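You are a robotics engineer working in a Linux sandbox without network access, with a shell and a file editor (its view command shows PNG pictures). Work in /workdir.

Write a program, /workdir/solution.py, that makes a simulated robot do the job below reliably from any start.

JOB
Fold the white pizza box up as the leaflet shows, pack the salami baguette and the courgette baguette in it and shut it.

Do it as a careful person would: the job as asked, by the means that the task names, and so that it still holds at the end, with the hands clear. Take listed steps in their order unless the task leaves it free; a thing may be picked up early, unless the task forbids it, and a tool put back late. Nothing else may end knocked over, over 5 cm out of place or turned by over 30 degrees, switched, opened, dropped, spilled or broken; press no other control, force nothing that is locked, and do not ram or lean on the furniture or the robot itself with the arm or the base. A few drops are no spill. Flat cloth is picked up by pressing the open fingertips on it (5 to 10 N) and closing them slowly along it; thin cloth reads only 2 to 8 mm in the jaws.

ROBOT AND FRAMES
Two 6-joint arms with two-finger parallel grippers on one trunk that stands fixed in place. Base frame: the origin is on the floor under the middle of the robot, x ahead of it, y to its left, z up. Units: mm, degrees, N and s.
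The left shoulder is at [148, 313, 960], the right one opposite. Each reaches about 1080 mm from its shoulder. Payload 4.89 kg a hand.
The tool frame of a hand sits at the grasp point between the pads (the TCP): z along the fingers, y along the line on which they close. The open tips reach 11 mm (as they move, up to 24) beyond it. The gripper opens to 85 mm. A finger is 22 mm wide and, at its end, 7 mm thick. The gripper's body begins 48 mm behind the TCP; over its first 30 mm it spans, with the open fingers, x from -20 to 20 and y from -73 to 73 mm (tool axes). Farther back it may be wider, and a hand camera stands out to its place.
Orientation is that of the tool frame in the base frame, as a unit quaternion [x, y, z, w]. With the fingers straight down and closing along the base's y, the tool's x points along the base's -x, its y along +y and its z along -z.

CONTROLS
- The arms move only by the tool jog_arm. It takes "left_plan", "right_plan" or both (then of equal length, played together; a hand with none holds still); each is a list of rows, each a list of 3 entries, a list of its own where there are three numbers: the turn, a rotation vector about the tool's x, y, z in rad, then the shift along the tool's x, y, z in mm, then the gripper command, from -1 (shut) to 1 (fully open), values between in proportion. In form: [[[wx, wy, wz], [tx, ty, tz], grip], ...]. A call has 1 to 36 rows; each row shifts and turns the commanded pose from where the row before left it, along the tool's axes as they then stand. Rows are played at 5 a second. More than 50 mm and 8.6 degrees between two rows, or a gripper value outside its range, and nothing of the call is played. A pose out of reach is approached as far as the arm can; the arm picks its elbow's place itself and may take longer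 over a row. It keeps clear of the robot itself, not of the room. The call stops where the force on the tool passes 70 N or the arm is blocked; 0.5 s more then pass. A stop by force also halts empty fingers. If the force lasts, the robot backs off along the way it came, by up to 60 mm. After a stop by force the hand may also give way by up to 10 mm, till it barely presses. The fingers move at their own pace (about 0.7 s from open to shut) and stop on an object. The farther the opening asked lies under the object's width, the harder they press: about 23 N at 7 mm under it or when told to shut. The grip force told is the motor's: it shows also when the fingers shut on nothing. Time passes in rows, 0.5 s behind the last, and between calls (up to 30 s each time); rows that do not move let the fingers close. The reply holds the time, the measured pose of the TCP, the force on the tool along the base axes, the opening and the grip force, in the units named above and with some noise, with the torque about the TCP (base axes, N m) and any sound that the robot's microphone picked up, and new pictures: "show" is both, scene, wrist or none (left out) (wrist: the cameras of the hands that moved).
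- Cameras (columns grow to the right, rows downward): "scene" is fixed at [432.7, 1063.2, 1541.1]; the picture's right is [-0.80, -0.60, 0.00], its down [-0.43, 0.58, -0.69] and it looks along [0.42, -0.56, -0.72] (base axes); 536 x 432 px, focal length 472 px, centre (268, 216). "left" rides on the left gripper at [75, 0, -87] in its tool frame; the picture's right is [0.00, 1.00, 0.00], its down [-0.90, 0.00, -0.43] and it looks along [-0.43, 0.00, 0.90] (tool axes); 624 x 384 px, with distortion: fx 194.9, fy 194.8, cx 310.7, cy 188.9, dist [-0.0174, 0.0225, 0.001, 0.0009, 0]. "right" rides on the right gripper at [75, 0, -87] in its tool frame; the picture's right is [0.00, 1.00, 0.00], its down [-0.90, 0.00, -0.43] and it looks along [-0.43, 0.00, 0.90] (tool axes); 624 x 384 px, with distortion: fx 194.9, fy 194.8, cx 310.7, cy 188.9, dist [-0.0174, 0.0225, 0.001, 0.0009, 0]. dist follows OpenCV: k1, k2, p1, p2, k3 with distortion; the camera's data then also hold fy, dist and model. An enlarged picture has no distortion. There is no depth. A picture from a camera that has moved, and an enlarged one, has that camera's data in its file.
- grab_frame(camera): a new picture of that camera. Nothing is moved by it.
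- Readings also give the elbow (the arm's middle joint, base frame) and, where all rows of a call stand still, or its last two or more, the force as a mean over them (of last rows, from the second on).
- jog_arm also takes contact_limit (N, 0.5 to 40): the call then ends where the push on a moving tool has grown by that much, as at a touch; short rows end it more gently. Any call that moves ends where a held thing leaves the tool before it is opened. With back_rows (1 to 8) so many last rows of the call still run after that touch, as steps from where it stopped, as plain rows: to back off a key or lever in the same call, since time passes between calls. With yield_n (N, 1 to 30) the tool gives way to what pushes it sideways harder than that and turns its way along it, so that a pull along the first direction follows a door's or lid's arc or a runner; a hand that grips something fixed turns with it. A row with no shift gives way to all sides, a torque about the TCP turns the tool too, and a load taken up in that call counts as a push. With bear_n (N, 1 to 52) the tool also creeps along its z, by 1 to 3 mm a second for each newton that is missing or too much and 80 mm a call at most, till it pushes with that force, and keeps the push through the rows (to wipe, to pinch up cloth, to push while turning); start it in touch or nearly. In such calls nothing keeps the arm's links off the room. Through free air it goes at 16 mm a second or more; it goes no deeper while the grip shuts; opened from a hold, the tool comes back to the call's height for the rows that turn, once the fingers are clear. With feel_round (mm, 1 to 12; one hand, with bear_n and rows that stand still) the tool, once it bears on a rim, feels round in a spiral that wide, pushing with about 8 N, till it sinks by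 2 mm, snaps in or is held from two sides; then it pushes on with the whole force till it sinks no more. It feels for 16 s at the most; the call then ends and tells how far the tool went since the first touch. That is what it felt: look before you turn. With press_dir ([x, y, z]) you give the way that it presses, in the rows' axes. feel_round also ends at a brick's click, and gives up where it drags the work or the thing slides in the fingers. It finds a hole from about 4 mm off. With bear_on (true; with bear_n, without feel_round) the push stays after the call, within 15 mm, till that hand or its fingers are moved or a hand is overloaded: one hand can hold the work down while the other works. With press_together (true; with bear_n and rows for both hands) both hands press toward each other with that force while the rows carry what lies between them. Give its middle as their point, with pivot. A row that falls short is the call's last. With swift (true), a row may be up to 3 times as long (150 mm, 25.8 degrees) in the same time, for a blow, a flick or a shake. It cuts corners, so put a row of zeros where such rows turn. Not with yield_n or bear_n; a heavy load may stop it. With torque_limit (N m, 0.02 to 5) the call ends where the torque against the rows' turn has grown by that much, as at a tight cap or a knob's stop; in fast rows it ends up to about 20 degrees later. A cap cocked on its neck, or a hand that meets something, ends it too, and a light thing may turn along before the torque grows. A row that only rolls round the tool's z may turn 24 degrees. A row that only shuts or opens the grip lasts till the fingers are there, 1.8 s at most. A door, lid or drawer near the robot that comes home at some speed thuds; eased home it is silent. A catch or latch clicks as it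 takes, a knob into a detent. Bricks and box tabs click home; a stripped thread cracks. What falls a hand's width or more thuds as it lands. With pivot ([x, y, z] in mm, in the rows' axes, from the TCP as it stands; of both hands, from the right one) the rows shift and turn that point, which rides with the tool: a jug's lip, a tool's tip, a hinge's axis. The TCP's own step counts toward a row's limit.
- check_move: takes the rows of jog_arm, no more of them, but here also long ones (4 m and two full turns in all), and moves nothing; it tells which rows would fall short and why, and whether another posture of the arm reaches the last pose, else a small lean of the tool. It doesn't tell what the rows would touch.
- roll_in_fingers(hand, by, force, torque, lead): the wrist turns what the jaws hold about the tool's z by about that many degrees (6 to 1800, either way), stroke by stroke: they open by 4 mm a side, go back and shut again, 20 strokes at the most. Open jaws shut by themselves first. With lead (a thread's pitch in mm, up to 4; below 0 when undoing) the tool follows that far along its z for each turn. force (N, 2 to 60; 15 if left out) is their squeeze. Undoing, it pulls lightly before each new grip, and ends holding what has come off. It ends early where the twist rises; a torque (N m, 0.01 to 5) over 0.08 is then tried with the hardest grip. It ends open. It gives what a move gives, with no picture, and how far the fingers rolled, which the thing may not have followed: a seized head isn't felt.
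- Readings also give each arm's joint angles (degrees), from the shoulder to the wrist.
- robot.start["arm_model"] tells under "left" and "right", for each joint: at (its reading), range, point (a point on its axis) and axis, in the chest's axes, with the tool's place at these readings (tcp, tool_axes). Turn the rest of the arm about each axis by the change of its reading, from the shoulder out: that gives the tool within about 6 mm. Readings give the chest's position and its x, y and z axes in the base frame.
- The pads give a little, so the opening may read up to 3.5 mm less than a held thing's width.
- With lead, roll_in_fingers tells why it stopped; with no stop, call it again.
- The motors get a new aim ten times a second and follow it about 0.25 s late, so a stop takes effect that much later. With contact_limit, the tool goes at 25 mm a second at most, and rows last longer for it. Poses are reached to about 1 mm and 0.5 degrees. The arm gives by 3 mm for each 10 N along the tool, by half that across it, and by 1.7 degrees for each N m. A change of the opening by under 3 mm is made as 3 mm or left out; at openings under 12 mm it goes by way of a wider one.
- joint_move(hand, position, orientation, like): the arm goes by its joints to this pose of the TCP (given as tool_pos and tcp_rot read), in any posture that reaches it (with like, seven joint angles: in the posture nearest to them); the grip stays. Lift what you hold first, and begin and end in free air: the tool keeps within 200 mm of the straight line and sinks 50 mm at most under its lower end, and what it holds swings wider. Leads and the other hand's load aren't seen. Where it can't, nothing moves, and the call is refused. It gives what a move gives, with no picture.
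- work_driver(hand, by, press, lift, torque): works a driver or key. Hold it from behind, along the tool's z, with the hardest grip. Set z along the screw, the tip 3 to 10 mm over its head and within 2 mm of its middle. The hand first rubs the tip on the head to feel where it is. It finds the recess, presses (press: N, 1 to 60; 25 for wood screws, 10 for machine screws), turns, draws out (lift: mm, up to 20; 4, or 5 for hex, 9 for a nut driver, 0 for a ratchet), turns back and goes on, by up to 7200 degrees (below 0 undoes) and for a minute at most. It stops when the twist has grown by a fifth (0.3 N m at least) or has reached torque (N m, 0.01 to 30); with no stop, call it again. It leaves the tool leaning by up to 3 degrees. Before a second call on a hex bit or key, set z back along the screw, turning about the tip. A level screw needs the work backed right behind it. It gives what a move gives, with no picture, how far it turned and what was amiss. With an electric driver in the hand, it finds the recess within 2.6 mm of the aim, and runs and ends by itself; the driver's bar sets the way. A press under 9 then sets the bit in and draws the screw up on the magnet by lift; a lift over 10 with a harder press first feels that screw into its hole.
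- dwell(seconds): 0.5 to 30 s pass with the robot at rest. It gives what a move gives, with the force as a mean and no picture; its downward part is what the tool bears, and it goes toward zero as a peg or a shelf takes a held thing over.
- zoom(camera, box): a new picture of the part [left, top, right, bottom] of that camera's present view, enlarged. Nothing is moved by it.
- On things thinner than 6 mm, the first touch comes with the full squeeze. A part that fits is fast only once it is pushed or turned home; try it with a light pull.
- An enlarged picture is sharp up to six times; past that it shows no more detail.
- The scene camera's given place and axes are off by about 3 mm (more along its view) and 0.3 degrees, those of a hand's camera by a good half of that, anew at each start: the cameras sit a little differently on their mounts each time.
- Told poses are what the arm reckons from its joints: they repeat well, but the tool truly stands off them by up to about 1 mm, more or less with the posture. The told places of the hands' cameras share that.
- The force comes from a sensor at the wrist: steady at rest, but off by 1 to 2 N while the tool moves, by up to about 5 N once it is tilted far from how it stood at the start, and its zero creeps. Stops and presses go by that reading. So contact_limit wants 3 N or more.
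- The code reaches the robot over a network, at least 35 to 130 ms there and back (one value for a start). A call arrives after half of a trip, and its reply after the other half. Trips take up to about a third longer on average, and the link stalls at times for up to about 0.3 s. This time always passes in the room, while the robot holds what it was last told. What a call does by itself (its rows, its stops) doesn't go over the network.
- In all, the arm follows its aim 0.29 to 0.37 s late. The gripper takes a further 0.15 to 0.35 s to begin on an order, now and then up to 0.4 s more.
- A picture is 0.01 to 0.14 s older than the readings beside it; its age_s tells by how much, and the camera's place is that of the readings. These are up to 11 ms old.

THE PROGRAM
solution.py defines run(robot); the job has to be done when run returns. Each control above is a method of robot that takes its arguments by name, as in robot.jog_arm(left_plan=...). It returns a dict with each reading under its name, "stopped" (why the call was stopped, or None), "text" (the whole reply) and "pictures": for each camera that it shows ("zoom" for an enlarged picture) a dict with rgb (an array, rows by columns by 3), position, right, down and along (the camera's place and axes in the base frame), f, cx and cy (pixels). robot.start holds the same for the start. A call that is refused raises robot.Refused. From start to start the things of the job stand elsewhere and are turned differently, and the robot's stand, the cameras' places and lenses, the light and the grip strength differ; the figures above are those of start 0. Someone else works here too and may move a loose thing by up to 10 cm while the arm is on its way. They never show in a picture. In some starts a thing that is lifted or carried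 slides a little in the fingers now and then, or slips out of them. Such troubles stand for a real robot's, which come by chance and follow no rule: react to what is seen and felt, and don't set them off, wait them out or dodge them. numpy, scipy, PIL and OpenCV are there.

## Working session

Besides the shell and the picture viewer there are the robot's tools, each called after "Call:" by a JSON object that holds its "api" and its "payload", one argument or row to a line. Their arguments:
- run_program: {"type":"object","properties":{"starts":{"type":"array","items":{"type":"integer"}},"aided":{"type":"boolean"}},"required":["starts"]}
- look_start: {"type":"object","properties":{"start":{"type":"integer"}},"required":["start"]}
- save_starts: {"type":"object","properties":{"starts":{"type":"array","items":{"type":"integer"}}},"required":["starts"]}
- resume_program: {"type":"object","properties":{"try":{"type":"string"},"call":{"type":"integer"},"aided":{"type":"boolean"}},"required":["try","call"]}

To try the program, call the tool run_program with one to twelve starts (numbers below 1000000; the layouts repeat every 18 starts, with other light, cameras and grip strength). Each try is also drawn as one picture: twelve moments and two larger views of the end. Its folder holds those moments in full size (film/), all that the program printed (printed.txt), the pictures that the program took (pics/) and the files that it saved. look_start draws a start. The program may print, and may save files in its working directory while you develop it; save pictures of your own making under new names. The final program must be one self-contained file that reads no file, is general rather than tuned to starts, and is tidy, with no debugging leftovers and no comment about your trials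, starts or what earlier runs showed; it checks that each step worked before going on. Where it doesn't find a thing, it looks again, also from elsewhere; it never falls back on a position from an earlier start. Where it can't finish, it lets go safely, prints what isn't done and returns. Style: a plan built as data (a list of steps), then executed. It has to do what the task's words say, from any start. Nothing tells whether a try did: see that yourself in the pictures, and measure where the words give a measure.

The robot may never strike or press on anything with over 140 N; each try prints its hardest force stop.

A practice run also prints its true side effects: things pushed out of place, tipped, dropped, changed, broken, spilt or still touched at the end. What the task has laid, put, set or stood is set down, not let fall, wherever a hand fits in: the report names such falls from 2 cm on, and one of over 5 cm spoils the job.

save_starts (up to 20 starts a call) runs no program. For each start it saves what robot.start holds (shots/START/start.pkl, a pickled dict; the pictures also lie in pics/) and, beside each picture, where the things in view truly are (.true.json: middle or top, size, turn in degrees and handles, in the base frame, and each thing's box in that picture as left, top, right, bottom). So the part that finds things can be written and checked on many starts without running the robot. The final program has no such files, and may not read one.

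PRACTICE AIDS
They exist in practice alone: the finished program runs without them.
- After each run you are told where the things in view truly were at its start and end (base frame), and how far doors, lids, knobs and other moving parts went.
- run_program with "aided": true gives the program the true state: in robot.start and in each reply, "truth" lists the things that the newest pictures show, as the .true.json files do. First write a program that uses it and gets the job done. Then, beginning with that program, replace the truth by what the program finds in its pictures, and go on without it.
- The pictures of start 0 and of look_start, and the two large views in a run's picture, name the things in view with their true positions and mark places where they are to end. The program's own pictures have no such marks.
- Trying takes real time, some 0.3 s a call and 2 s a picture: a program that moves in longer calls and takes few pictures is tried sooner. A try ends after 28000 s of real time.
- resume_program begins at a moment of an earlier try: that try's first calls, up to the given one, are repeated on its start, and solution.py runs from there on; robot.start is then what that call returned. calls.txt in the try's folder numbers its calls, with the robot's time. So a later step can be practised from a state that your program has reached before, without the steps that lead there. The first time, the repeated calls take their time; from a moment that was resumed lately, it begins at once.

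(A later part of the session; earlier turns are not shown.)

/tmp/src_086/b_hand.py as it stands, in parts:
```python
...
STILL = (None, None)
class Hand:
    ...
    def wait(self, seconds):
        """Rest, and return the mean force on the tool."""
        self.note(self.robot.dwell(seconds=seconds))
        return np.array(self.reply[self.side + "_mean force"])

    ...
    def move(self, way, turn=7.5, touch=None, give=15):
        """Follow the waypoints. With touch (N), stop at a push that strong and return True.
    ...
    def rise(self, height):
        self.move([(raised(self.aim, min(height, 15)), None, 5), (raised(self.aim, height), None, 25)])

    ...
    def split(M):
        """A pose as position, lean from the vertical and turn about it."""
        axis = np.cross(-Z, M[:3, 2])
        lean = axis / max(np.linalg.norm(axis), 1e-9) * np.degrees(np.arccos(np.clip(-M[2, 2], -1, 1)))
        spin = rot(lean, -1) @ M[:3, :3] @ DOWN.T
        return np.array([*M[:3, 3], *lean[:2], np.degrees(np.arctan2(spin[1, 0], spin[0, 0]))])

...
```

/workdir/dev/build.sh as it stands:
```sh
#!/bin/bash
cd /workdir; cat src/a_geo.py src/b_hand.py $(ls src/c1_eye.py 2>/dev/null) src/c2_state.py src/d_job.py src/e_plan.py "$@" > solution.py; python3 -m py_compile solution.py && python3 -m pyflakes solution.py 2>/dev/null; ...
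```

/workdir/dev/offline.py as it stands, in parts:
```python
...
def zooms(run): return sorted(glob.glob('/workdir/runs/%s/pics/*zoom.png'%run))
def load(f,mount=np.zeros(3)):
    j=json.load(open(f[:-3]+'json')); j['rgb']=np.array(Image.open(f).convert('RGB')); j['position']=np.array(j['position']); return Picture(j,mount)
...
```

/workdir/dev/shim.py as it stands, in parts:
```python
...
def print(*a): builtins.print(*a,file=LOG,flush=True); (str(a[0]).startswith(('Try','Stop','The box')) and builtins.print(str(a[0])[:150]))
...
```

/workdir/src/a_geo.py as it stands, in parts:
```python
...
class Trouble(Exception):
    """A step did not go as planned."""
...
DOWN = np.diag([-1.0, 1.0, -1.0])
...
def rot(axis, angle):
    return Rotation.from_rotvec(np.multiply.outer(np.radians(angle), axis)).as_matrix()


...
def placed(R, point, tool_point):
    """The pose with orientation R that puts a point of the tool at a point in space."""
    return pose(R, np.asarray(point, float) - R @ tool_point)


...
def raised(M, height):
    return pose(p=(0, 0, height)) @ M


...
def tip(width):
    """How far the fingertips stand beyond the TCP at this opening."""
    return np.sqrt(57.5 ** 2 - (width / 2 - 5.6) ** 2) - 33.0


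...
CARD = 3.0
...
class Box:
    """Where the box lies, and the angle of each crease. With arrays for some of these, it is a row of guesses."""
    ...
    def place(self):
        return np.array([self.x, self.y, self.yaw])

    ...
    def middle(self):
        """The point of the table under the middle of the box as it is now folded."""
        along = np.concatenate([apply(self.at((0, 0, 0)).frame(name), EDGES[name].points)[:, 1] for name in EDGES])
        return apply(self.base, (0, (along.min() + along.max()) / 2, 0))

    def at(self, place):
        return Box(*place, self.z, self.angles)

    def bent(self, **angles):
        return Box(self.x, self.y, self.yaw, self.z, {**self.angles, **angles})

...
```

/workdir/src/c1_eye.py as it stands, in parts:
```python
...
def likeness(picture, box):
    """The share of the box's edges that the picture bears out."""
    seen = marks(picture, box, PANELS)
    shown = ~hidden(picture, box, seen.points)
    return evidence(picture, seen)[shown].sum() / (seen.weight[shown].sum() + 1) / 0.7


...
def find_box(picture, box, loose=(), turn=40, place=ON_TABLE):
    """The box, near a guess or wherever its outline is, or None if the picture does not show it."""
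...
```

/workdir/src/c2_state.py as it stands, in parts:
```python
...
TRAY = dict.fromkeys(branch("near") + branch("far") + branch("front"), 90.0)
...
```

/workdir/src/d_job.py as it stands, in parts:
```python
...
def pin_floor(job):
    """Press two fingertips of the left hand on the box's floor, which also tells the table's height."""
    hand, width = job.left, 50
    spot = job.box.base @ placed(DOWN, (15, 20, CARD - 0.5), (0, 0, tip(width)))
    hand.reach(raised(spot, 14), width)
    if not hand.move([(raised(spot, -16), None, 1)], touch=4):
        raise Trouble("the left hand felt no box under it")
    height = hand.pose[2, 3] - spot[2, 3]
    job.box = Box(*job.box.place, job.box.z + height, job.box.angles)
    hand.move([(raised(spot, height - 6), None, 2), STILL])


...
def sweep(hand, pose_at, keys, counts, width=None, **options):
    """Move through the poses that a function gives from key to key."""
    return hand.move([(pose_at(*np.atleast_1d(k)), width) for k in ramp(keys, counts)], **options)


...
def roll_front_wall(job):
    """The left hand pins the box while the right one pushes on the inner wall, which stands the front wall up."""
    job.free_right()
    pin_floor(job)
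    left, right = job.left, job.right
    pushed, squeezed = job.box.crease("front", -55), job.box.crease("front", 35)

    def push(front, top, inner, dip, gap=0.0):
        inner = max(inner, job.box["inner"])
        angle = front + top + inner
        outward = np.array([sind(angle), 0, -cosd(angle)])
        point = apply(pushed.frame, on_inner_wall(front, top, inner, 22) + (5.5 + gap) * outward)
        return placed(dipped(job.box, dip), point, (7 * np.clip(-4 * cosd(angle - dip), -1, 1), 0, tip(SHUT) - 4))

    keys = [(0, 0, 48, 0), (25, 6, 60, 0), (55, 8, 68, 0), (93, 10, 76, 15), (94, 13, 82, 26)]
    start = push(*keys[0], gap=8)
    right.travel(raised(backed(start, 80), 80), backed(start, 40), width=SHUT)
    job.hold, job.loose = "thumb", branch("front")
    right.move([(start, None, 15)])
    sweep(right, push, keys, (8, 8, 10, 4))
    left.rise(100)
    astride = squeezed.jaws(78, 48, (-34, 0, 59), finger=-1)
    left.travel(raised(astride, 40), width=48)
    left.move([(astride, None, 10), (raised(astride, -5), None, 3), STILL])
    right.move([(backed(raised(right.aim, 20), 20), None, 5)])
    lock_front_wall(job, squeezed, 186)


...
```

```bash
cd /workdir; cat src/c1_eye.py src/c2_state.py
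```

```text
# ---------------------------------------------------------------- seeing

GLARE = 245  # pixels brighter than this have lost their colour


class Picture:
    """An undistorted picture. White card is told from the table and from its brown cut edges by its colour."""

    def __init__(self, shot, mount):
        camera = np.array([shot["right"], shot["down"], shot["along"]])
        lens = np.array([[shot["f"], 0, shot["cx"]], [0, shot["f"], shot["cy"]], [0, 0, 1]])
        self.camera, self.eye, self.rays = camera, shot["position"] + mount @ camera, lens @ camera
        self.tone = np.log(cv2.GaussianBlur(shot["rgb"].astype(np.float32), (0, 0), 0.7) + 8)
        self.light, self.warmth = self.tone.mean(2), self.tone[..., 0] - self.tone[..., 2]
        bright = np.percentile(self.light, 90)
        pale = self.light > bright - 0.75
        white = np.percentile(self.warmth[pale & (self.tone.max(2) < np.log(GLARE + 8))], 4)
        table = np.percentile(self.warmth[pale], 88)
        self.tint = cv2.GaussianBlur(self.warmth, (0, 0), 1) - min(white, table - 0.24)
        self.lit = np.clip((self.light - bright + 0.9) / 0.2, -0.3, 1)
        self.card = np.minimum(np.clip((0.14 - self.tint) / 0.05, -1, 1), self.lit)

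    def pixels(self, points):
        seen = (points - self.eye) @ self.rays.T
        return seen[..., :2] / np.maximum(seen[..., 2:], 1)

    @staticmethod
    def sample(layer, pixels):
        return ndimage.map_coordinates(layer, [pixels[..., 1], pixels[..., 0]], order=1, cval=np.nan)

    def plan(self, z, step, reach):
        """A square grid on a level plane under the camera, and its pixels."""
        ticks = np.arange(-reach, reach + 1, step)
        grid = np.stack(np.broadcast_arrays(self.eye[0] + ticks[:, None], self.eye[1] + ticks, z), -1)
        return grid, self.pixels(grid)

    def match(self, layer, polygons, z, yaws, step, reach):
        """Lay a flat shape over a layer: for each place, the best score (1 is perfect) and the yaw that gives it."""
        grid, pixels = self.plan(z, step, reach)
        half = int(max(np.linalg.norm(p[:, :2], axis=1).max() for p in polygons) / step) + 6
        flat = np.pad(np.nan_to_num(self.sample(layer, pixels)), half).astype(np.float32)
        scores = []
        for yaw in yaws:
            shape = np.zeros((2 * half + 1,) * 2, np.float32)
            for polygon in polygons:
                corners = (polygon @ rot(Z, yaw).T)[:, 1::-1] / step + half
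                cv2.fillConvexPoly(shape, cv2.convexHull(np.round(16 * corners).astype(np.int32)), 1, shift=4)
            rim = cv2.dilate(shape, cv2.getStructuringElement(cv2.MORPH_ELLIPSE, (11, 11))) - shape
            scores.append(cv2.matchTemplate(flat, shape / shape.sum() - rim / rim.sum(), cv2.TM_CCORR) / 2)
        return grid, np.max(scores, 0), np.asarray(yaws)[np.argmax(scores, 0)]


def crease_line(panel):
    across = np.array([panel.out[1], -panel.out[0]]) * panel.breadth / 2
    return [[panel.hinge - across, panel.hinge + across]]


FOLDS = {name: sample_cuts(crease_line(PANELS[name]), 8) for name in HINGES}
BORDER = sample_cuts(mirrored([(75.4, 168), (75.4, 305)]) + [[(-65, y), (65, y)] for y in (157.4, 315.6)])
OUTLINES = {name: np.vstack([EDGES[n].points for n in EDGES if n == name]
                            + [FOLDS[n].points for n in HINGES if name in (n, PANELS[n].parent)]) for name in PANELS}
STEP, LINE, FOLD = range(3)
ON_TABLE, IN_SPACE = ("x", "y", "yaw"), ("x", "y", "yaw", "z")
Marks = namedtuple("Marks", "points pixels normals kind weight inside")


def marks(picture, box, names):
    """Where the edges of some panels show. A cut edge is a step from white, or a dark line where its
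    corrugation faces the camera, as is the border printed on the lid; a bent crease is a change of shade."""
    found = []

    def add(frame, edge, offset, kind, weight, facing):
        def place(points):
            return points @ np.swapaxes(frame[..., :3, :3], -1, -2) + frame[..., None, :3, 3]
        flat = edge.points + offset
        points = place(flat)
        pixels = picture.pixels(points)
        along = picture.pixels(place(flat + np.cross(Z, edge.outward))) - pixels
        length = np.linalg.norm(along, axis=-1) + 1e-6
        normals = along[..., ::-1] * (-1, 1) * (facing / length)[..., None]
        inside = picture.pixels(place(flat - 14 * edge.outward))
        found.append(Marks(points, pixels, normals, (kind + 0 * length)[..., None],
                           (weight * np.minimum(length, 1))[..., None], inside))

    def eye_in(frame):
        return (picture.eye - frame[..., None, :3, 3]) @ frame[..., :3, :3] - CARD / 2 * Z

    for name in names:
        if "front ear" in name and np.min(box["front"]) > 75:
            continue
        frame = box.frame(name)
        eye = eye_in(frame)
        facing = np.where(eye[..., 2] > 0, 1, -1)
        if name in EDGES:
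            sight = eye - EDGES[name].points
            fluted = (sight * EDGES[name].outward).sum(-1) > 0.35 * np.linalg.norm(sight, axis=-1)
            height = CARD / 2 * (1 + facing * ~fluted)
            add(frame, EDGES[name], height[..., None] * Z, np.where(fluted, LINE, STEP), 1, facing)
        if name in FOLDS:
            angle = np.asarray(box[name])[..., None]
            side = np.where((facing > 0) & (eye_in(box.frame(PANELS[name].parent))[..., 2] > 0), 1, -1)
            corner = Z + np.tan(np.radians(np.clip(angle, 0, 100)) / 2)[..., None] * (*PANELS[name].out, 0)
            add(frame, FOLDS[name], CARD / 2 * (Z + side[..., None] * corner), FOLD, angle > 35, facing)
        if name == "lid":
            add(frame, BORDER, 0, LINE, eye[..., 2] < -100, facing)
    lead = np.broadcast_shapes(*(m.points.shape[:-2] for m in found))
    return Marks(*(np.concatenate([np.broadcast_to(a, lead + a.shape[-2:]) for a in field], -2)
                   for field in zip(*found)))


def hidden(picture, box, points, panels=PANELS):
    """Which points lie behind some panel."""
    behind = np.zeros(points.shape[:-1], bool)
    for name in panels:
        flatten = np.linalg.inv(box.frame(name) @ pose(p=CARD / 2 * Z))
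        eye, flat = apply(flatten, picture.eye), apply(flatten, points)
        through = flat + (eye - flat) * (flat[..., 2:] / (flat[..., 2:] - eye[2] + 1e-9))
        within = (through > OUTLINES[name].min(0)) & (through < OUTLINES[name].max(0))
        behind |= within[..., :2].all(-1) & (flat[..., 2] * np.sign(eye[2]) < -0.6 * CARD)
    return behind


def contrast(picture, seen, shift=0.0, flank=2.0):
    """How clearly each mark shows, when shifted across itself."""
    span = np.where(seen.kind == LINE, 2.5, flank)
    spots = np.array([seen.pixels + (shift + k * span) * seen.normals for k in (-1, 0, 1)])
    light, cold = picture.sample(picture.light, spots), -3 * picture.sample(picture.warmth, spots)
    inner, middle, outer = light + cold
    line = 0.7 * np.minimum(inner, outer) + 0.3 * np.maximum(inner, outer) - middle
    return np.where(seen.kind[..., 0] == LINE, line, np.hypot(light[0] - light[2], cold[0] - cold[2]) - 0.05) / 0.45


def evidence(picture, seen):
    """For each mark, how much the picture speaks for it (up to 0.7) or against it."""
    broad = ((seen.pixels - seen.inside) * seen.normals).sum(-1) > 4.5
    table = (picture.sample(picture.tint, seen.inside) > 0.19) & broad & (seen.kind[..., 0] != FOLD)
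    return np.nan_to_num(np.tanh(np.maximum(contrast(picture, seen), 0)) - 0.3 - table) * seen.weight[..., 0]


def branch(name):
    return [name] + [n for child in HINGES if PANELS[child].parent == name for n in branch(child)]


def lattice(*ticks):
    return [a.ravel() for a in np.meshgrid(*ticks)]


def likeness(picture, box):
    """The share of the box's edges that the picture bears out."""
    seen = marks(picture, box, PANELS)
    shown = ~hidden(picture, box, seen.points)
    return evidence(picture, seen)[shown].sum() / (seen.weight[shown].sum() + 1) / 0.7


def scan_place(picture, box, names):
    ticks = np.arange(-9, 10, 2.25)
    x, y, yaw = lattice(ticks, ticks, ticks / 3)
    shown = ~hidden(picture, box, marks(picture, box, names).points)
    best = np.argmax(evidence(picture, marks(picture, box.nudged(x, y, yaw), names)) @ shown)
    return box.nudged(x[best], y[best], yaw[best])


def scan_creases(picture, box, guesses):
    """The best of some guesses for a crease and for creases beyond it. The present angles are favoured."""
    moving = branch(next(iter(guesses)))
    guesses = {name: np.append(angles, box[name]) for name, angles in guesses.items()}
    seen = marks(picture, box.bent(**guesses), moving)
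    shown = ~hidden(picture, box, seen.points, [name for name in PANELS if name not in moving])
    change = sum(np.abs(angles - box[name]) for name, angles in guesses.items())
    best = np.argmax((evidence(picture, seen) * shown).sum(-1) - np.minimum(change / 5, 2))
    return box.bent(**{name: angles[best] for name, angles in guesses.items()})


def refine(picture, box, free, names=PANELS):
    """Adjust the free values together, till the marks lie on the edges found beside them."""
    shifts = np.arange(-3, 3.1, 0.25)
    for _ in range(4):
        seen = marks(picture, box, names)
        profile = np.nan_to_num(contrast(picture, seen, shifts[:, None, None], flank=1))
        miss = shifts[profile.argmax(0)]
        trust = (seen.weight[:, 0] * np.clip(2 * profile.max(0) - 0.3, 0, 1) * (np.abs(miss) < 3)
                 * ~hidden(picture, box, seen.points))
        nudged = marks(picture, box.nudged(**dict(zip(free, 1e-3 * np.eye(len(free))))), names)
        slopes = ((nudged.pixels - seen.pixels) * seen.normals).sum(-1) / 1e-3
        trust *= np.abs(slopes).max(0) < 30
        step, weight = 0, trust
        for _ in range(5):
            step = np.linalg.solve(slopes * weight @ slopes.T + 0.2 * np.eye(len(free)), slopes * weight @ miss)
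            weight = trust / (1 + ((miss - step @ slopes) / 0.7) ** 2)
        box = box.nudged(**dict(zip(free, step)))
    return box


def silhouette_place(picture, box, turn):
    """Search the whole picture for the box's outline, turned by up to so many degrees."""
    home = box.at((0, 0, 0))
    eye = home.middle + (picture.eye[2] - box.z) * Z
    corners = [apply(home.frame(name), OUTLINES[name]) for name in PANELS]
    shadows = [eye + (c - eye) * (box.z - eye[2]) / (c[:, 2:] - eye[2]) for c in corners]
    grid, score, yaw = picture.match(picture.card, shadows, box.z, box.yaw + np.arange(-turn, turn + 1, 2), 4, 500)
    best = np.unravel_index(score.argmax(), score.shape)
    return box.at((*grid[best][:2], yaw[best]))


def edge_place(picture, box):
    """Search round a guess for where the cut edges bound the card. Slower, but true to a standing lid."""
    ticks, yaws = np.arange(-120, 121, 10), np.arange(-32, 33, 4)
    x, y = lattice(ticks, ticks)
    scores = []
    for yaw in yaws:
        seen = marks(picture, box.nudged(x, y, yaw), PANELS)
        inner, outer = picture.sample(picture.card, np.array([seen.pixels + k * seen.normals for k in (-6, 6)]))
        scores.append(np.nansum((np.maximum(inner, outer) - np.minimum(inner, outer) / 2) * seen.weight[..., 0], -1))
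    turn, best = np.unravel_index(np.argmax(scores), np.shape(scores))
    return box.nudged(x[best], y[best], yaws[turn])


def crease_guesses(loose):
    """What to try for the creases that are free to move, each before those beyond it."""
    guesses = {name: {name: np.arange(-24 if "ear" in name else 0, 91 if name == "back" else 125, 1.5)}
               for name in HINGES if name not in ("top", "lid")}
    front, roll = lattice(np.arange(0.0, 70, 2), np.arange(0.0, 112, 3))
    front, roll = np.append(front, 90), np.append(roll, 180)
    top = np.interp(roll, (50, 95, 180), (0, 22, 90))
    guesses["front"] = {"front": front, "top": top, "inner": roll - top}
    if "lid" in loose:
        both, flap = lattice(np.r_[70:120:0.3, 120:185:1.0], np.arange(63.0, 92, 4))
        back = np.interp(both, (70, 95, 160, 184), (46, 49.5, 85, 88))
        guesses["back"] = {"back": back, "lid": both - back, "flap": flap}
    return [guesses[name] for name in guesses if name in loose]


def fit_box(picture, box, loose, anchor, place):
    """Measure a box that lies within a centimetre of a guess, beginning with the anchor panels."""
    box = refine(picture, scan_place(picture, box, anchor), place, anchor)
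    for guesses in 2 * crease_guesses(loose):
        box = scan_creases(picture, box, guesses)
    return refine(picture, box, [name for name in (*place, *loose) if name != "top"])


def find_box(picture, box, loose=(), turn=40, place=ON_TABLE):
    """The box, near a guess or wherever its outline is, or None if the picture does not show it."""
    def merit(fit):
        """Two angles of a panel can put its edge on the same line of sight, so the expected one is favoured."""
        return likeness(picture, fit) - sum(abs(fit[name] - box[name]) for name in loose) / 2000

    def best_fit(*guesses):
        return max((fit_box(picture, guess, loose, anchor, place) for guess, anchor in guesses), key=merit)

    rigid = [name for name in PANELS if not any(name in branch(crease) for crease in loose)]
    best = best_fit((box, PANELS), (box, rigid), (silhouette_place(picture, box, turn), rigid))
    if likeness(picture, best) < 0.45:
        best = best_fit((best, PANELS), (edge_place(picture, box), rigid))
    return best if likeness(picture, best) > 0.3 else None


def find_baguettes(picture, z):
    """The baguettes that a picture shows, by their red and green topping, taken to lie at a height."""
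    red, green, blue = np.moveaxis(picture.tone, 2, 0)
    leafy = np.clip((1.35 * green - red - 0.35 * blue - 0.1) / 0.1, 0, 1)
    topping = np.maximum(np.clip((red - 2 * green + blue - 0.1) / 0.15, 0, 1), leafy)
    arc = np.arange(5, 360, 10)
    outline = np.stack([TOPPING[1] / 2 * cosd(arc) + (TOPPING[0] - TOPPING[1]) / 2 * np.sign(cosd(arc)),
                        TOPPING[1] / 2 * sind(arc), 0 * arc], 1)
    height = picture.eye[2] - z
    grid, score, yaw = picture.match(2 * topping, [outline], z + TOPPING[2], np.arange(0, 180, 2.0),
                                     height / 210, 1.1 * height)
    found = {}
    while score.max() > 0.4:
        best = np.unravel_index(score.argmax(), score.shape)
        food = Food(*grid[best][:2], yaw[best], z)
        spine = picture.pixels(apply(food.frame, [(u, 0, TOPPING[2]) for u in range(-50, 51, 2)]))
        found.setdefault(COURGETTE if np.nanmean(picture.sample(leafy, spine)) > 0.3 else SALAMI, food)
        score[np.all(np.abs(apply(np.linalg.inv(food.frame), grid)[..., :2]) < TOPPING[:2], axis=-1)] = 0
    return found


def find_table_edge(picture, z):
    """The x at which the dark floor gives way to the table, or None."""
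    grid, pixels = picture.plan(z, 1, 450)
    light = picture.sample(picture.light, pixels)
    step = np.nansum(np.tanh(2 * (light[6:] - light[:-6])) * (picture.sample(picture.lit, pixels[6:]) > 0), axis=1)
    return grid[3 + np.argmax(step > 0.9 * step.max()), 0, 0] if step.max() > 400 else None

# ---------------------------------------------------------------- what is known

LEFT_ARM_AXIS = np.array([60.0, 420.0])
RIGHT_REST = pose(DOWN, (520, -120, 1040))
TABLE, BOARD = 750.0, 12.0  # the usual height of a table and of a board on it, until they have been felt
BOX_WINDOW, WIDE_WINDOW, FOOD_WINDOW = [156, 0, 468, 192], [84, 0, 540, 215], [130, 20, 494, 300]
LOOKOUTS = [(740, 560), (670, 560), (760, 160), (760, 360), (700, 780), (660, 0)]
TRAY = dict.fromkeys(branch("near") + branch("far") + branch("front"), 90.0)
SPRUNG = {"front": 52, "top": 38, "inner": 72}  # how a rolled front wall rests if its tabs do not hold it
LOCKED = 80  # it stays steeper than this only if they do


class Job:
    """The two hands, and what is known of the scene."""

    def __init__(self, robot):
        self.robot = robot
        self.left, self.right = Hand(robot, "left"), Hand(robot, "right")
        self.mount = np.zeros(3)
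        self.box, self.edge = Box(*LOOKOUTS[0], 0, TABLE), None
        self.loose = branch("near") + branch("far") + ["inner"]
        self.food, self.packed, self.served = {}, {}, []
        self.hold = None
        self.carrying = self.covered = False

    def note_food(self, name, food):
        """Remember where a baguette was seen, and which half of the box it lies in, if any."""
        self.food[name] = food
        ends = apply(np.linalg.inv(self.box.base) @ food.frame, [(u, 0, 0) for u in (-41, 41)])[:, :2]
        side = np.sign(ends[0, 0])
        self.packed.pop(name, None)
        if np.all(np.abs(ends - (40 * side, 0)) < (13, 60)):
            self.packed[name] = side

    def free_right(self):
        if self.hold == "thumb":
            self.right.move([(raised(self.right.aim, self.right.pose[2, 3] - self.right.aim[2, 3] + 24), None, 4)])
        elif self.hold is not None:
            self.right.grip(30)
        if self.hold is not None:
            self.right.move([(backed(self.right.aim, 70), None, 15)])
            self.right.travel(backed(raised(self.right.aim, 25), 80), RIGHT_REST)
        self.hold = None

    def free_left(self):
        hand = self.left
        hand.aim = hand.pose
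        if self.carrying:
            hand.move([(raised(hand.aim, self.box.z + tip(FOOD[1]) - hand.aim[2, 3]), None, 3)], touch=3)
            self.carrying = False
        if hand.aim[2, 3] < self.box.z + 250:
            hand.grip(min(max(hand.width + 8, 24), 85))
            clear = backed(hand.aim, 40)
            hand.move([(clear, None, 10), (raised(clear, self.box.z + 290 - clear[2, 3]), None, 20)], give=np.inf)
            hand.aim = hand.pose

    def let_go(self):
        """Set down what is carried, open both hands and take them clear of the box."""
        for release in (self.free_left, self.free_right):
            with suppress(Trouble, self.robot.Refused):
                release()

    def snap(self, window):
        self.left.wait(0.5)
        return Picture(self.robot.zoom(camera="left", box=window)["pictures"]["zoom"], self.mount)

    def view(self, point, yaw=0, height=420, window=BOX_WINDOW):
        """An enlarged picture from the left hand's camera, from a height over a point of the table."""
        R = rot(Z, yaw)
        spot = np.array([*point[:2], self.box.z]) + R @ (45, 0, height - 87)
        way = spot[:2] - LEFT_ARM_AXIS
        spot[:2] = LEFT_ARM_AXIS + way * min(1, 790 / np.linalg.norm(way))
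        climb = np.clip(spot[2] - self.left.aim[2, 3] - 100, 0, 80)
        self.left.travel(raised(self.left.aim, climb), pose(R @ DOWN, spot), width=85)
        return self.snap(window)

    def search(self, what, find, points=LOOKOUTS, height=420, window=WIDE_WINDOW):
        """Look from one place after another until a thing is found."""
        for point in points:
            found = find(self.view(point, 0, height, window))
            if found is not None:
                return found
        raise Trouble(f"the {what} is nowhere to be seen")

    def look(self):
        """Measure the box from straight above, and see what lies in it."""
        for _ in range(3):
            aimed = self.box
            picture = self.view(aimed.middle, aimed.yaw)
            seen = find_box(picture, aimed, self.loose)
            self.box = seen or self.search("box", lambda wide: find_box(wide, aimed, self.loose))
            if seen and np.linalg.norm(seen.middle - aimed.middle) < 50:
                break
        if self.box["front"] > LOCKED:
            self.box = self.box.bent(**TRAY)
            showing = find_baguettes(picture, self.box.z + CARD)
            self.covered = not showing
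            for name, food in showing.items():
                self.note_food(name, food)

    def spot_food(self, picture, name):
        """The baguettes that a picture shows, or None if the named one is not among them."""
        showing = find_baguettes(picture, self.box.z + BOARD)
        if name not in showing:
            return None
        self.note_food(name, showing[name])
        return showing

    def find_food(self, name):
        last = [self.food[name]] if name in self.food else []
        return self.search(name, lambda picture: self.spot_food(picture, name),
                           last + LOOKOUTS[2:] + LOOKOUTS[:2], 300, FOOD_WINDOW)

    def glance_at_food(self, name):
        return (self.spot_food(self.snap(FOOD_WINDOW), name) or self.find_food(name))[name]
```

```bash
cd /workdir; cat src/e_plan.py; cat dev/shim.py; cat dev/brief.sh; cat dev/state.py; cat dev/resume.py; cat dev/offline.py
```

```text
# ---------------------------------------------------------------- the plan

# A step: its name, the test that it has worked, where the box has to lie for it, its action and that one's arguments.
Step = namedtuple("Step", "what done station do args")


def rests(name, low, high):
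    return lambda job: low <= job.box[name] <= high


def all_found(job):
    return bool(job.served)


def calibrated(job):
    return job.mount.any()


def side_overhangs(job):
    return -4 < overhang(job) < 30


def packed(name):
    return lambda job: name in job.packed


def lid_past(angle):
    return lambda job: job.covered and job.box["back"] + job.box["lid"] > angle


PLAN = [
    Step("find the blank, the table's edge and the baguettes", all_found, None, survey, ()),
    Step("measure the table's height and the camera's place", calibrated, None, calibrate, ()),
    Step("bring the blank to the table's edge", side_overhangs, None, drag_blank, ()),
    Step("fold the near side up", rests("near", 85, 95), None, fold_side, ("near",)),
    Step("fold the far side up", rests("far", 85, 95), "walls", fold_side, ("far",)),
    *[Step(f"fold the {ear} in", rests(ear, 88 if "front" in ear else 83, 102), "walls", fold_ear, (ear,))
      for ear in ("far front ear", "far back ear", "near back ear", "near front ear")],
    Step("crease the inner wall", rests("inner", 35, 100), "walls", crease_inner_wall, ()),
    Step("fold the front wall up and roll it over", rests("front", 22, 100), "walls", roll_front_wall, ()),
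    Step("lock the front wall's tabs in their slots", rests("front", LOCKED, 100), "lid", reroll_front_wall, ()),
    Step("raise the back wall and the lid", rests("back", 15, 60), "lid", raise_lid, ()),
    Step("fold the near wing", rests("near wing", 55, 110), "lid", fold_lid_panel, ("near wing",)),
    Step("fold the far wing", rests("far wing", 55, 110), "lid", fold_lid_panel, ("far wing",)),
    Step("fold the flap", rests("flap", 58, 80), "lid", fold_lid_panel, ("flap",)),
    Step("press the far wing square", rests("far wing", 91, 110), "lid", press_wing, ("far wing",)),
    Step("press the near wing square", rests("near wing", 91, 110), "wing", press_wing, ("near wing",)),
    Step("pack the salami baguette", packed(SALAMI), "filling", pack, (SALAMI,)),
    Step("pack the courgette baguette", packed(COURGETTE), "filling", pack, (COURGETTE,)),
    Step("shut the lid and tuck its flap in", lid_past(170), "filling", shut_lid, ()),
    Step("press the lid home", lid_past(178), None, press_lid, ()),
]
TRIES = 6


def carry_out(job, step):
    """Do a step at its station until its test is passed, looking again after every move."""
    for _ in range(TRIES):
        if step.done(job):
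            return
        try:
            if step.station and not lies_at(job, step.station):
                carry(job, step.station)
            else:
                step.do(job, *step.args)
        except Trouble as trouble:
            print(f"Trying to {step.what}: {trouble}.")
            job.let_go()
        job.look()
    if not step.done(job):
        raise Trouble(f"could not {step.what}")


def run(robot):
    job, pending = Job(robot), list(PLAN)
    try:
        while pending:
            carry_out(job, pending[0])
            pending.pop(0)
        print("The box is folded, packed and shut.")
    except (Trouble, robot.Refused) as trouble:
        print(f"Stopped: {trouble}. Not done: {'; '.join(step.what for step in pending)}.")
    job.let_go()

# ================= dev shim: logging only (truth is logged, never used)
import pickle, builtins, sys
TN={'left side':'near','right side':'far','left front ear':'near front ear','left back ear':'near back ear','right front ear':'far front ear','right back ear':'far back ear','front wall':'front','wall top':'top','inner wall':'inner','back wall':'back','lid':'lid','lid flap':'flap','left lid wing':'near wing','right lid wing':'far wing'}
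FIX={}; TRUTH={}; LOG=open('log.txt','w'); FRESH=set(); CLOCK=[0]; LAST=[None]
def note(r):
    CLOCK[0]=r.get('clock',CLOCK[0])
    for t in r.get('truth',[]) or []:
        n=t['name'].replace('white pizza box ',''); TRUTH[n]=t; FRESH.add(n)
    return r
def print(*a): builtins.print(*a,file=LOG,flush=True); (str(a[0]).startswith(('Try','Stop','The box')) and builtins.print(str(a[0])[:150]))
class Spy:
    def __init__(s,r): s._r=r; s.start=note(r.start); s.Refused=r.Refused; s.n=0
    def __getattr__(s,k):
        f=getattr(s._r,k)
        def g(**kw):
            r=note(f(**kw)); s.n+=1
            if k=='zoom': LAST[0]=r['pictures']['zoom']
            if r.get('stopped') and 'held thing' not in r['stopped']: print('   [%d] STOP'%s.n,r['stopped'][:70])
            if k=='dwell' and sys._getframe(2).f_code.co_name in ('roll_front_wall','press_tabs_home'): print('   [%d] press'%s.n,r['left_grip_width'],r['left_mean force'],r['right_mean force'],r['right_tool_pos'])
            if k in ('dwell','jog_arm') and (k=='dwell' or 'left_plan' in kw) and sys._getframe(2).f_code.co_name in ('shut_lid','follow','thumb'): print('   [%d] shut'%s.n,r.get('left_ft_force'),r.get('left_grip_width'),r.get('right_ft_force'),r.get('right_tool_pos'),(r.get('stopped') or '')[:18])
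            if 'bear_n' in kw: print('   [%d] bear'%s.n,r['right_ft_force'],np.round(r['right_tool_pos']-sys._getframe(1).f_locals['self'].aim[:3,3],1),r['text'][:0])
            if 'held thing' in (r.get('stopped') or ''): print('   [%d] left-the-tool'%s.n,sys._getframe(2).f_code.co_name,sys._getframe(3).f_code.co_name,r['stopped'][11:30],r.get('right_ft_force'))
            for q in r:
                if 'reach' in q or q=='heard': print('   [%d]'%s.n,q,r[q])
            return r
        return g
def true_box(z=740):
    t=TRUTH['white pizza box']; ds=[]
    for n,sg in (('left side',(0,1)),('right side',(0,-1)),('front wall',(-1,0)),('back wall',(1,0))):
        if n in FRESH:
            a=TRUTH[n]['axis']; ds.append(wrap(np.degrees(np.arctan2(a[1],a[0])-np.arctan2(sg[1],sg[0]))-t['yaw']))
    return Box(*t['centre'][:2],t['yaw']+(np.clip(np.mean(ds),-.5,.5) if ds else 0),z,{v:float(TRUTH[k]['now']) if k in TRUTH else FIX.get(v,0.) for k,v in TN.items()})
def short(n): return ''.join(w[0] for w in n.split()) if ' ' in n else n
def tup(b): return (b.x,b.y,b.yaw,b.z,b.angles)
_snap,_look=Job.snap,Job.look
def t_snap(job,window):
    FRESH.clear(); p=_snap(job,window)
    d=dict(kind={156:'box',84:'wide',130:'food'}.get(window[0],'other'),pic=dict(LAST[0]),truth=dict(TRUTH),fresh=set(FRESH),box=tup(true_box()) if 'white pizza box' in TRUTH else None,prior=tup(job.box),loose=job.loose,mount=job.mount,edge=job.edge,hold=job.hold,clicked=None,served=[tuple(f) for f in job.served],food={n:tuple(f) for n,f in job.food.items()},packed=dict(job.packed),clock=CLOCK[0])
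    pickle.dump(d,open('look_%03d.pkl'%job.robot.n,'wb')); return p
def t_look(job):
    _look(job); b=job.box; t=true_box() if 'white pizza box' in TRUTH else None
    print('[%d] t=%.0f (%.1f %.1f %.1f) L%.2f'%(job.robot.n,CLOCK[0],b.x,b.y,b.yaw,LIKE[0]),'err %.1f %.1f %.1f'%tuple(b.place-t.place) if t else '',
          ' '.join('%s=%.0f'%(short(n),b[n])+('/%.0f'%t[n] if t and abs(t[n]-b[n])>2.5 else '') for n in dict.fromkeys(list(job.loose)+['top']) if abs(b[n])>4 or t and abs(t[n])>4),*[n[0] for n in job.packed])
Job.snap,Job.look=t_snap,t_look
_expect=Hand.expect
def t_expect(h,lo,hi,what): print('   [%d] holds'%h.robot.n,h.side,what,h.width); _expect(h,lo,hi,what)
Hand.expect=t_expect
_fb=find_baguettes
def find_baguettes(p,z):
    f=_fb(p,z)
    if z>770: print('   held',{n[:3]:np.round(v,1).tolist() for n,v in f.items()},np.round(sys._getframe(1).f_locals['hand'].pose[:3,3],1))
    return f
_sq=Hand.squeeze
def t_sq(h): v=_sq(h); print('   [%d] squeeze %.1f -> %.1f %.2f'%(h.robot.n,h.opening,h.width,v)); return v
Hand.squeeze=t_sq
_fbx=find_box; LIKE=[0]
def find_box(p,*a,**k):
    b=_fbx(p,*a,**k); LIKE[0]=likeness(p,b) if b else 0
    if b is None: print('   box not found')
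    return b
_run=run
def run(robot): _run(Spy(robot))
#!/bin/bash
# brief.sh RUN : short view of each try's log
for d in /workdir/runs/$1_start*; do echo "== ${d##*/} minL $(grep -o ' L0\.[0-9]*' $d/log.txt | sort | head -1) roll $(grep 'rolled wall' $d/log.txt | grep holds | awk '{print $NF}' | tr '\n' ' ') sq $(grep squeeze $d/log.txt | awk '{printf "%s:%s ",$3,$6}')"; grep -E "left-the-tool|Trying|Stopped|not found|reach|blocked|thud" $d/log.txt | cut -c1-130; tail -2 $d/log.txt | head -1 | cut -c1-100; done
import pickle,sys,json,numpy as np
k=pickle.load(open('/workdir/runs/%s/look_%03d.pkl'%(sys.argv[1],int(sys.argv[2])),'rb'))
print('S%s_%s='%(sys.argv[1].split('start')[1],sys.argv[2]),json.loads(json.dumps({q:k[q] for q in 'prior mount loose edge hold clicked packed served food'.split()},default=lambda a:np.asarray(a).tolist())))

# ---- resume helper
def resume_at(first,S,last=None):
    global PLAN
    k=[i for i,s in enumerate(PLAN) if first in s.what][0]
    e=None if last is None else [i for i,s in enumerate(PLAN) if last in s.what][0]+1
    PLAN=PLAN[k:e]; init=Job.__init__
    def again(job,robot):
        init(job,robot); job.box=Box(*S['prior']); job.mount=np.array(S['mount'])
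        for q in ('loose','edge','hold','clicked','packed'): setattr(job,q,S[q])
        job.served=[Food(*f) for f in S['served']]; job.food={n:Food(*f) for n,f in S['food'].items()}
        if job.hold in ('vise','clamp'): job.right.opening=SHUT
        job.look()
    Job.__init__=again
SHOTS=[]
def shot(job,cam,box,tag):
    from PIL import Image
    im=job.robot.zoom(camera=cam,box=[int(v) for v in box])['pictures']['zoom']['rgb']
    im=cv2.resize(im,(400,int(400*im.shape[0]/im.shape[1])),interpolation=cv2.INTER_AREA)
    im=np.ascontiguousarray(np.pad(im[:320],((0,max(0,320-len(im))),(0,0),(0,0))))
    cv2.putText(im,tag,(4,14),0,.5,(255,0,0),1); SHOTS.append(im)
    ims=SHOTS+[0*im]*(-len(SHOTS)%4)
    Image.fromarray(np.vstack([np.hstack(ims[i:i+4]) for i in range(0,len(ims),4)])).save('shots.png')
def trace(when,chunk=3,cam='left',box=(160,40,464,280),names=('back','lid','flap','near wing','far wing')):
    """log truth between chunks of the moves chosen by when(hand,way,options)"""
    plain=Hand.move
    def move(hand,way,**kw):
        if not when(hand,way,kw): return plain(hand,way,**kw)
        for i in range(0,len(way),chunk):
            r=plain(hand,way[i:i+chunk],**kw); F=hand.reply[hand.side+'_ft_force']
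            shot(hand,cam,box,str(len(SHOTS))); b=true_box()
            print(len(SHOTS)-1,'wp',i+chunk,'F',F,'err',np.round(hand.pose[:3,3]-hand.aim[:3,3],1),'w',hand.width,'R',hand.reply.get('right_ft_force'),'(%.0f %.0f %.1f)'%tuple(b.place),' '.join('%s=%.0f'%(n,b[n]) for n in names))
            if r: return r
        return False
    Hand.move=move

import sys
CASES={}
def caller(*names): return lambda h,w,k: any(sys._getframe(i).f_code.co_name in names for i in (2,3))
_run2=run
def run(robot):
    c=robot.start['clock']; CASES[min(CASES,key=lambda t:abs(t-c))](); _run2(robot)
import sys,json,glob,numpy as np
from PIL import Image
exec(''.join(open('/workdir/src/%s.py'%n).read() for n in 'a_geo b_hand c1_eye c2_state d_job'.split()))
def zooms(run): return sorted(glob.glob('/workdir/runs/%s/pics/*zoom.png'%run))
def load(f,mount=np.zeros(3)):
    j=json.load(open(f[:-3]+'json')); j['rgb']=np.array(Image.open(f).convert('RGB')); j['position']=np.array(j['position']); return Picture(j,mount)
def mount_of(run,place):
    z=zooms(run); calls=[int(l.split()[0]) for l in open('/workdir/runs/%s/calls.txt'%run) if 'zoom' in l]
    k=[i for i in range(1,len(calls)) if calls[i]-calls[i-1]>6][0]
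    views=[load(f) for f in z[k:k+3]]; box=Box(*place,740)
    fits=[find_box(p,box,place=IN_SPACE) for p in views]
    true=np.array([*(fits[0].place+fits[2].place)[:2]/2,740]); return views[1].camera@(true-fits[1].base[:3,3])
```

```bash
cd /workdir; python3 - <<'E'
p='src/d_job.py'; s=open(p).read()
s=s.replace('''    hand, width = job.left, 50
    spot = job.box.base @ placed(DOWN, (15, 20, CARD - 0.5), (0, 0, tip(width)))''','''    hand, width = job.left, 85
    spot = job.box.base @ placed(DOWN, (15, 10, CARD - 0.5), (0, 0, tip(width)))''')
s=s.replace('''    hand.move([(raised(spot, height - 6), None, 2), STILL])''','''    hand.move([(raised(spot, height - 7), None, 2), STILL])''')
s=s.replace('''    sweep(right, push, keys, (8, 8, 10, 4))
    left.rise(100)''','''    sweep(right, push, keys, (8, 8, 10, 4))
    if left.wait(0.5)[2] < 5:
        raise Trouble("the box slid from under the left hand")
    left.rise(100)''')
open(p,'w').write(s)
E
grep -n "pin_floor" -A3 src/d_job.py | head -40; ls runs | tail -8; cat runs/092*/log.txt | head -40; dev/build.sh dev/shim.py
```

```text
51:def pin_floor(job):
52-    """Press two fingertips of the left hand on the box's floor, which also tells the table's height."""
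53-    hand, width = job.left, 85
54-    spot = job.box.base @ placed(DOWN, (15, 10, CARD - 0.5), (0, 0, tip(width)))
--
72:    pin_floor(job)
73-    job.left.rise(60)
74-    box = job.box
75-    views = [job.view(box.place, box.yaw - 90), job.view(box.middle, box.yaw), job.view(box.place, box.yaw + 90)]
--
94:    pin_floor(job)
95-    slide(job, job.left, np.array([x, clear_y(job, [(x, max(y, 530), yaw)]), yaw]), pace=4)
96-    job.left.rise(60)
97-
--
285:    pin_floor(job)
286-    left, right = job.left, job.right
287-    pushed, squeezed = job.box.crease("front", -55), job.box.crease("front", 35)
288-
088_start741855
088_start856042
088_start902618
088_start987651
089_start418207
090_start418207
091_start418207
092_start418207
   [5] STOP stopped in row 17 (left hand): the force on the tool changed by as muc
   [10] squeeze 85.0 -> 85.7 0.23
85 6 0.3 [-3.38 -0.6  13.77] 85.7 0.2333333333333333
   [15] squeeze 85.0 -> 85.7 0.63
85 9 0.3 [-5.23 -0.94 20.59] 85.7 0.6333333333333333
   [21] STOP stopped in row 18 (left hand): the force on the tool changed by as muc
   [26] squeeze 50.0 -> 49.6 2.73
50 6 0.3 [-1.11  0.19 12.78] 49.6 2.733333333333333
   [27] left-the-tool run <module> row 3 (left hand):  [-2.1, -2.2, 2.5]
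   [32] squeeze 50.0 -> 52.4 6.43
50 9 0.3 [-3.04  0.4  20.84] 52.4 6.433333333333333
   [33] left-the-tool rise run row 4 (left hand):  [-1.8, -2.0, 2.4]
   [37] STOP stopped in row 17 (left hand): the force on the tool changed by as muc
   [42] squeeze 30.0 -> 30.4 1.80
30 6 0.5 [-3.24  0.07 13.22] 30.4 1.8
   [47] squeeze 30.0 -> 31.2 2.67
30 9 0.5 [-3.79  0.74 19.28] 31.2 2.6666666666666665
   [51] STOP stopped in row 17 (left hand): the force on the tool changed by as muc
   [56] squeeze 20.0 -> 20.3 1.23
20 6 0.5 [-2.76  0.23 13.29] 20.3 1.2333333333333334
   [61] squeeze 20.0 -> 20.7 2.07
20 9 0.5 [-4.52 -0.13 19.98] 20.7 2.066666666666667
```

```bash
cd /workdir; cat > /tmp/chk.py <<'E'
exec(open('/workdir/dev/offline.py').read())
run='088_start987651'
z=zooms(run); print([f.split('/')[-1] for f in z])
E
python3 /tmp/chk.py; cat dev/eval_box.py
```

```text
['005_zoom.png', '009_zoom.png', '013_zoom.png', '016_zoom.png', '020_zoom.png', '031_zoom.png', '035_zoom.png', '038_zoom.png', '042_zoom.png', '056_zoom.png', '075_zoom.png', '090_zoom.png', '116_zoom.png', '142_zoom.png', '160_zoom.png', '177_zoom.png', '194_zoom.png', '213_zoom.png', '275_zoom.png', '288_zoom.png', '309_zoom.png', '326_zoom.png', '343_zoom.png', '360_zoom.png', '377_zoom.png', '392_zoom.png', '409_zoom.png', '424_zoom.png', '441_zoom.png', '444_zoom.png', '448_zoom.png', '452_zoom.png', '460_zoom.png', '463_zoom.png', '467_zoom.png', '474_zoom.png', '477_zoom.png', '481_zoom.png', '489_zoom.png', '492_zoom.png', '496_zoom.png', '503_zoom.png', '506_zoom.png', '510_zoom.png', '518_zoom.png']
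import sys; sys.path.insert(0,'/workdir/dev')
from vis import *
G=load('a_geo.py','c1_eye.py'); globals().update(G); np.set_printoptions(precision=1,suppress=True,linewidth=200)
MO=pickle.load(open('/workdir/dev/mounts.pkl','rb'))
TN={'left side':'near','right side':'far','left front ear':'near front ear','left back ear':'near back ear','right front ear':'far front ear','right back ear':'far back ear','front wall':'front','wall top':'top','inner wall':'inner','back wall':'back','lid':'lid','lid flap':'flap','left lid wing':'near wing','right lid wing':'far wing'}
def loose_for(pr):
    l=branch('near')+branch('far')+['inner']
    if pr['front']>45: l=['back','flap','near wing','far wing'] if pr.yaw>-20 else ['front','top','inner']
    if pr['lid']>20: l=['back','lid']
    return l
mode=sys.argv[1]; E={}; LK=[]; t=time.time(); n=0
for r in sorted(glob.glob('/workdir/runs/'+sys.argv[2])):
    st=int(r.split('start')[1]); L=list(looks(r.split('/')[-1],('box',)))
    for i,k in enumerate(L):
        tb=Box(*k['box']); pr=Box(*k['prior']); lo=loose_for(pr if mode!='prev' else tb)
        if mode=='next':
            if i+1==len(L): continue
            pr=Box(*tb.place,tb.z,L[i+1]['prior'][4]); lo=loose_for(pr)
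        if mode=='prev':
            if i==0: continue
            pr=Box(*tb.place,tb.z,L[i-1]['prior'][4])
        p=Picture(k['pic'],MO[st])
        if mode=='moved': pr=pr.nudged(60,-50,15)
        if tb['lid']>20 and mode=='pred': pr=pr.bent(back=88,lid=93); lo=['back','lid']
        b=find_box(p,pr,lo)
        if b is None: print(k['tag'],'NOT FOUND'); continue
        n+=1; e=dict(zip(('x','y','yaw'),b.place-tb.place)); e.update({v:b[v]-tb[v] for q,v in TN.items() if q in k['fresh'] and v in lo})
        lk=likeness(p,b); LK.append(lk)
        for a,v in e.items(): E.setdefault(a+('' if a in 'x y yaw' else ' up' if tb[a]>35 else ' flat'),[]).append(v)
        bad={a:'%.0f>%.0f'%(tb.angles.get(a,0),tb.angles.get(a,0)+v) for a,v in e.items() if abs(v)>{'x':3,'y':3,'yaw':1.2,'back':4}.get(a,4 if tb.angles.get(a,0)>35 else 12)}
        if bad or lk<.4: print(k['tag'],'%.2f'%lk,bad)
for a,v in sorted(E.items()): print('%-20s n=%3d med %.1f  p5..95 %.1f %.1f'%(a,len(v),np.median(v),*np.percentile(v,[5,95])))
print('like',np.round(np.percentile(LK,[0,5,50,100]),2).tolist(),'%.2f s'%((time.time()-t)/n))
```

```bash
cd /workdir; cat > /tmp/chk.py <<'E'
exec(open('/workdir/dev/offline.py').read())
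run='088_start987651'
m=np.array([-2.97,0.44,-2.46])
loose=["back", "flap", "near wing", "far wing"]
for n,ang in ((343,dict(flap=0)),(360,dict(flap=70.8)),(377,dict(flap=70.8))):
    p=load('/workdir/runs/%s/pics/%03d_zoom.png'%(run,n),m)
    # guess place from the camera
    yaw=np.degrees(np.arctan2(p.camera[0][1],p.camera[0][0]))-90
    g=Box(0,0,yaw,740).bent(**TRAY,back=30,**{'near wing':76,'far wing':76},**ang)
    c=p.eye[:2]+rot(Z,yaw)[:2,:2]@(30,0)-g.middle[:2]
    g=g.at((*c,yaw))
    b=find_box(p,g,loose); b=find_box(p,g.at(b.place),loose)
    print(n,b.place.round(1),{k:round(float(b[k]),1) for k in loose},round(likeness(p,b),3))
E
python3 /tmp/chk.py
```

```text
343 [683.5 461.3  18.6] {'back': 15.1, 'flap': 1.8, 'near wing': 73.2, 'far wing': 71.8} 0.631
360 [683.4 461.3  18.6] {'back': 9.1, 'flap': 66.8, 'near wing': 73.0, 'far wing': 71.5} 0.628
377 [683.5 461.4  18.7] {'back': 9.1, 'flap': 67.9, 'near wing': 73.2, 'far wing': 71.5} 0.671
```

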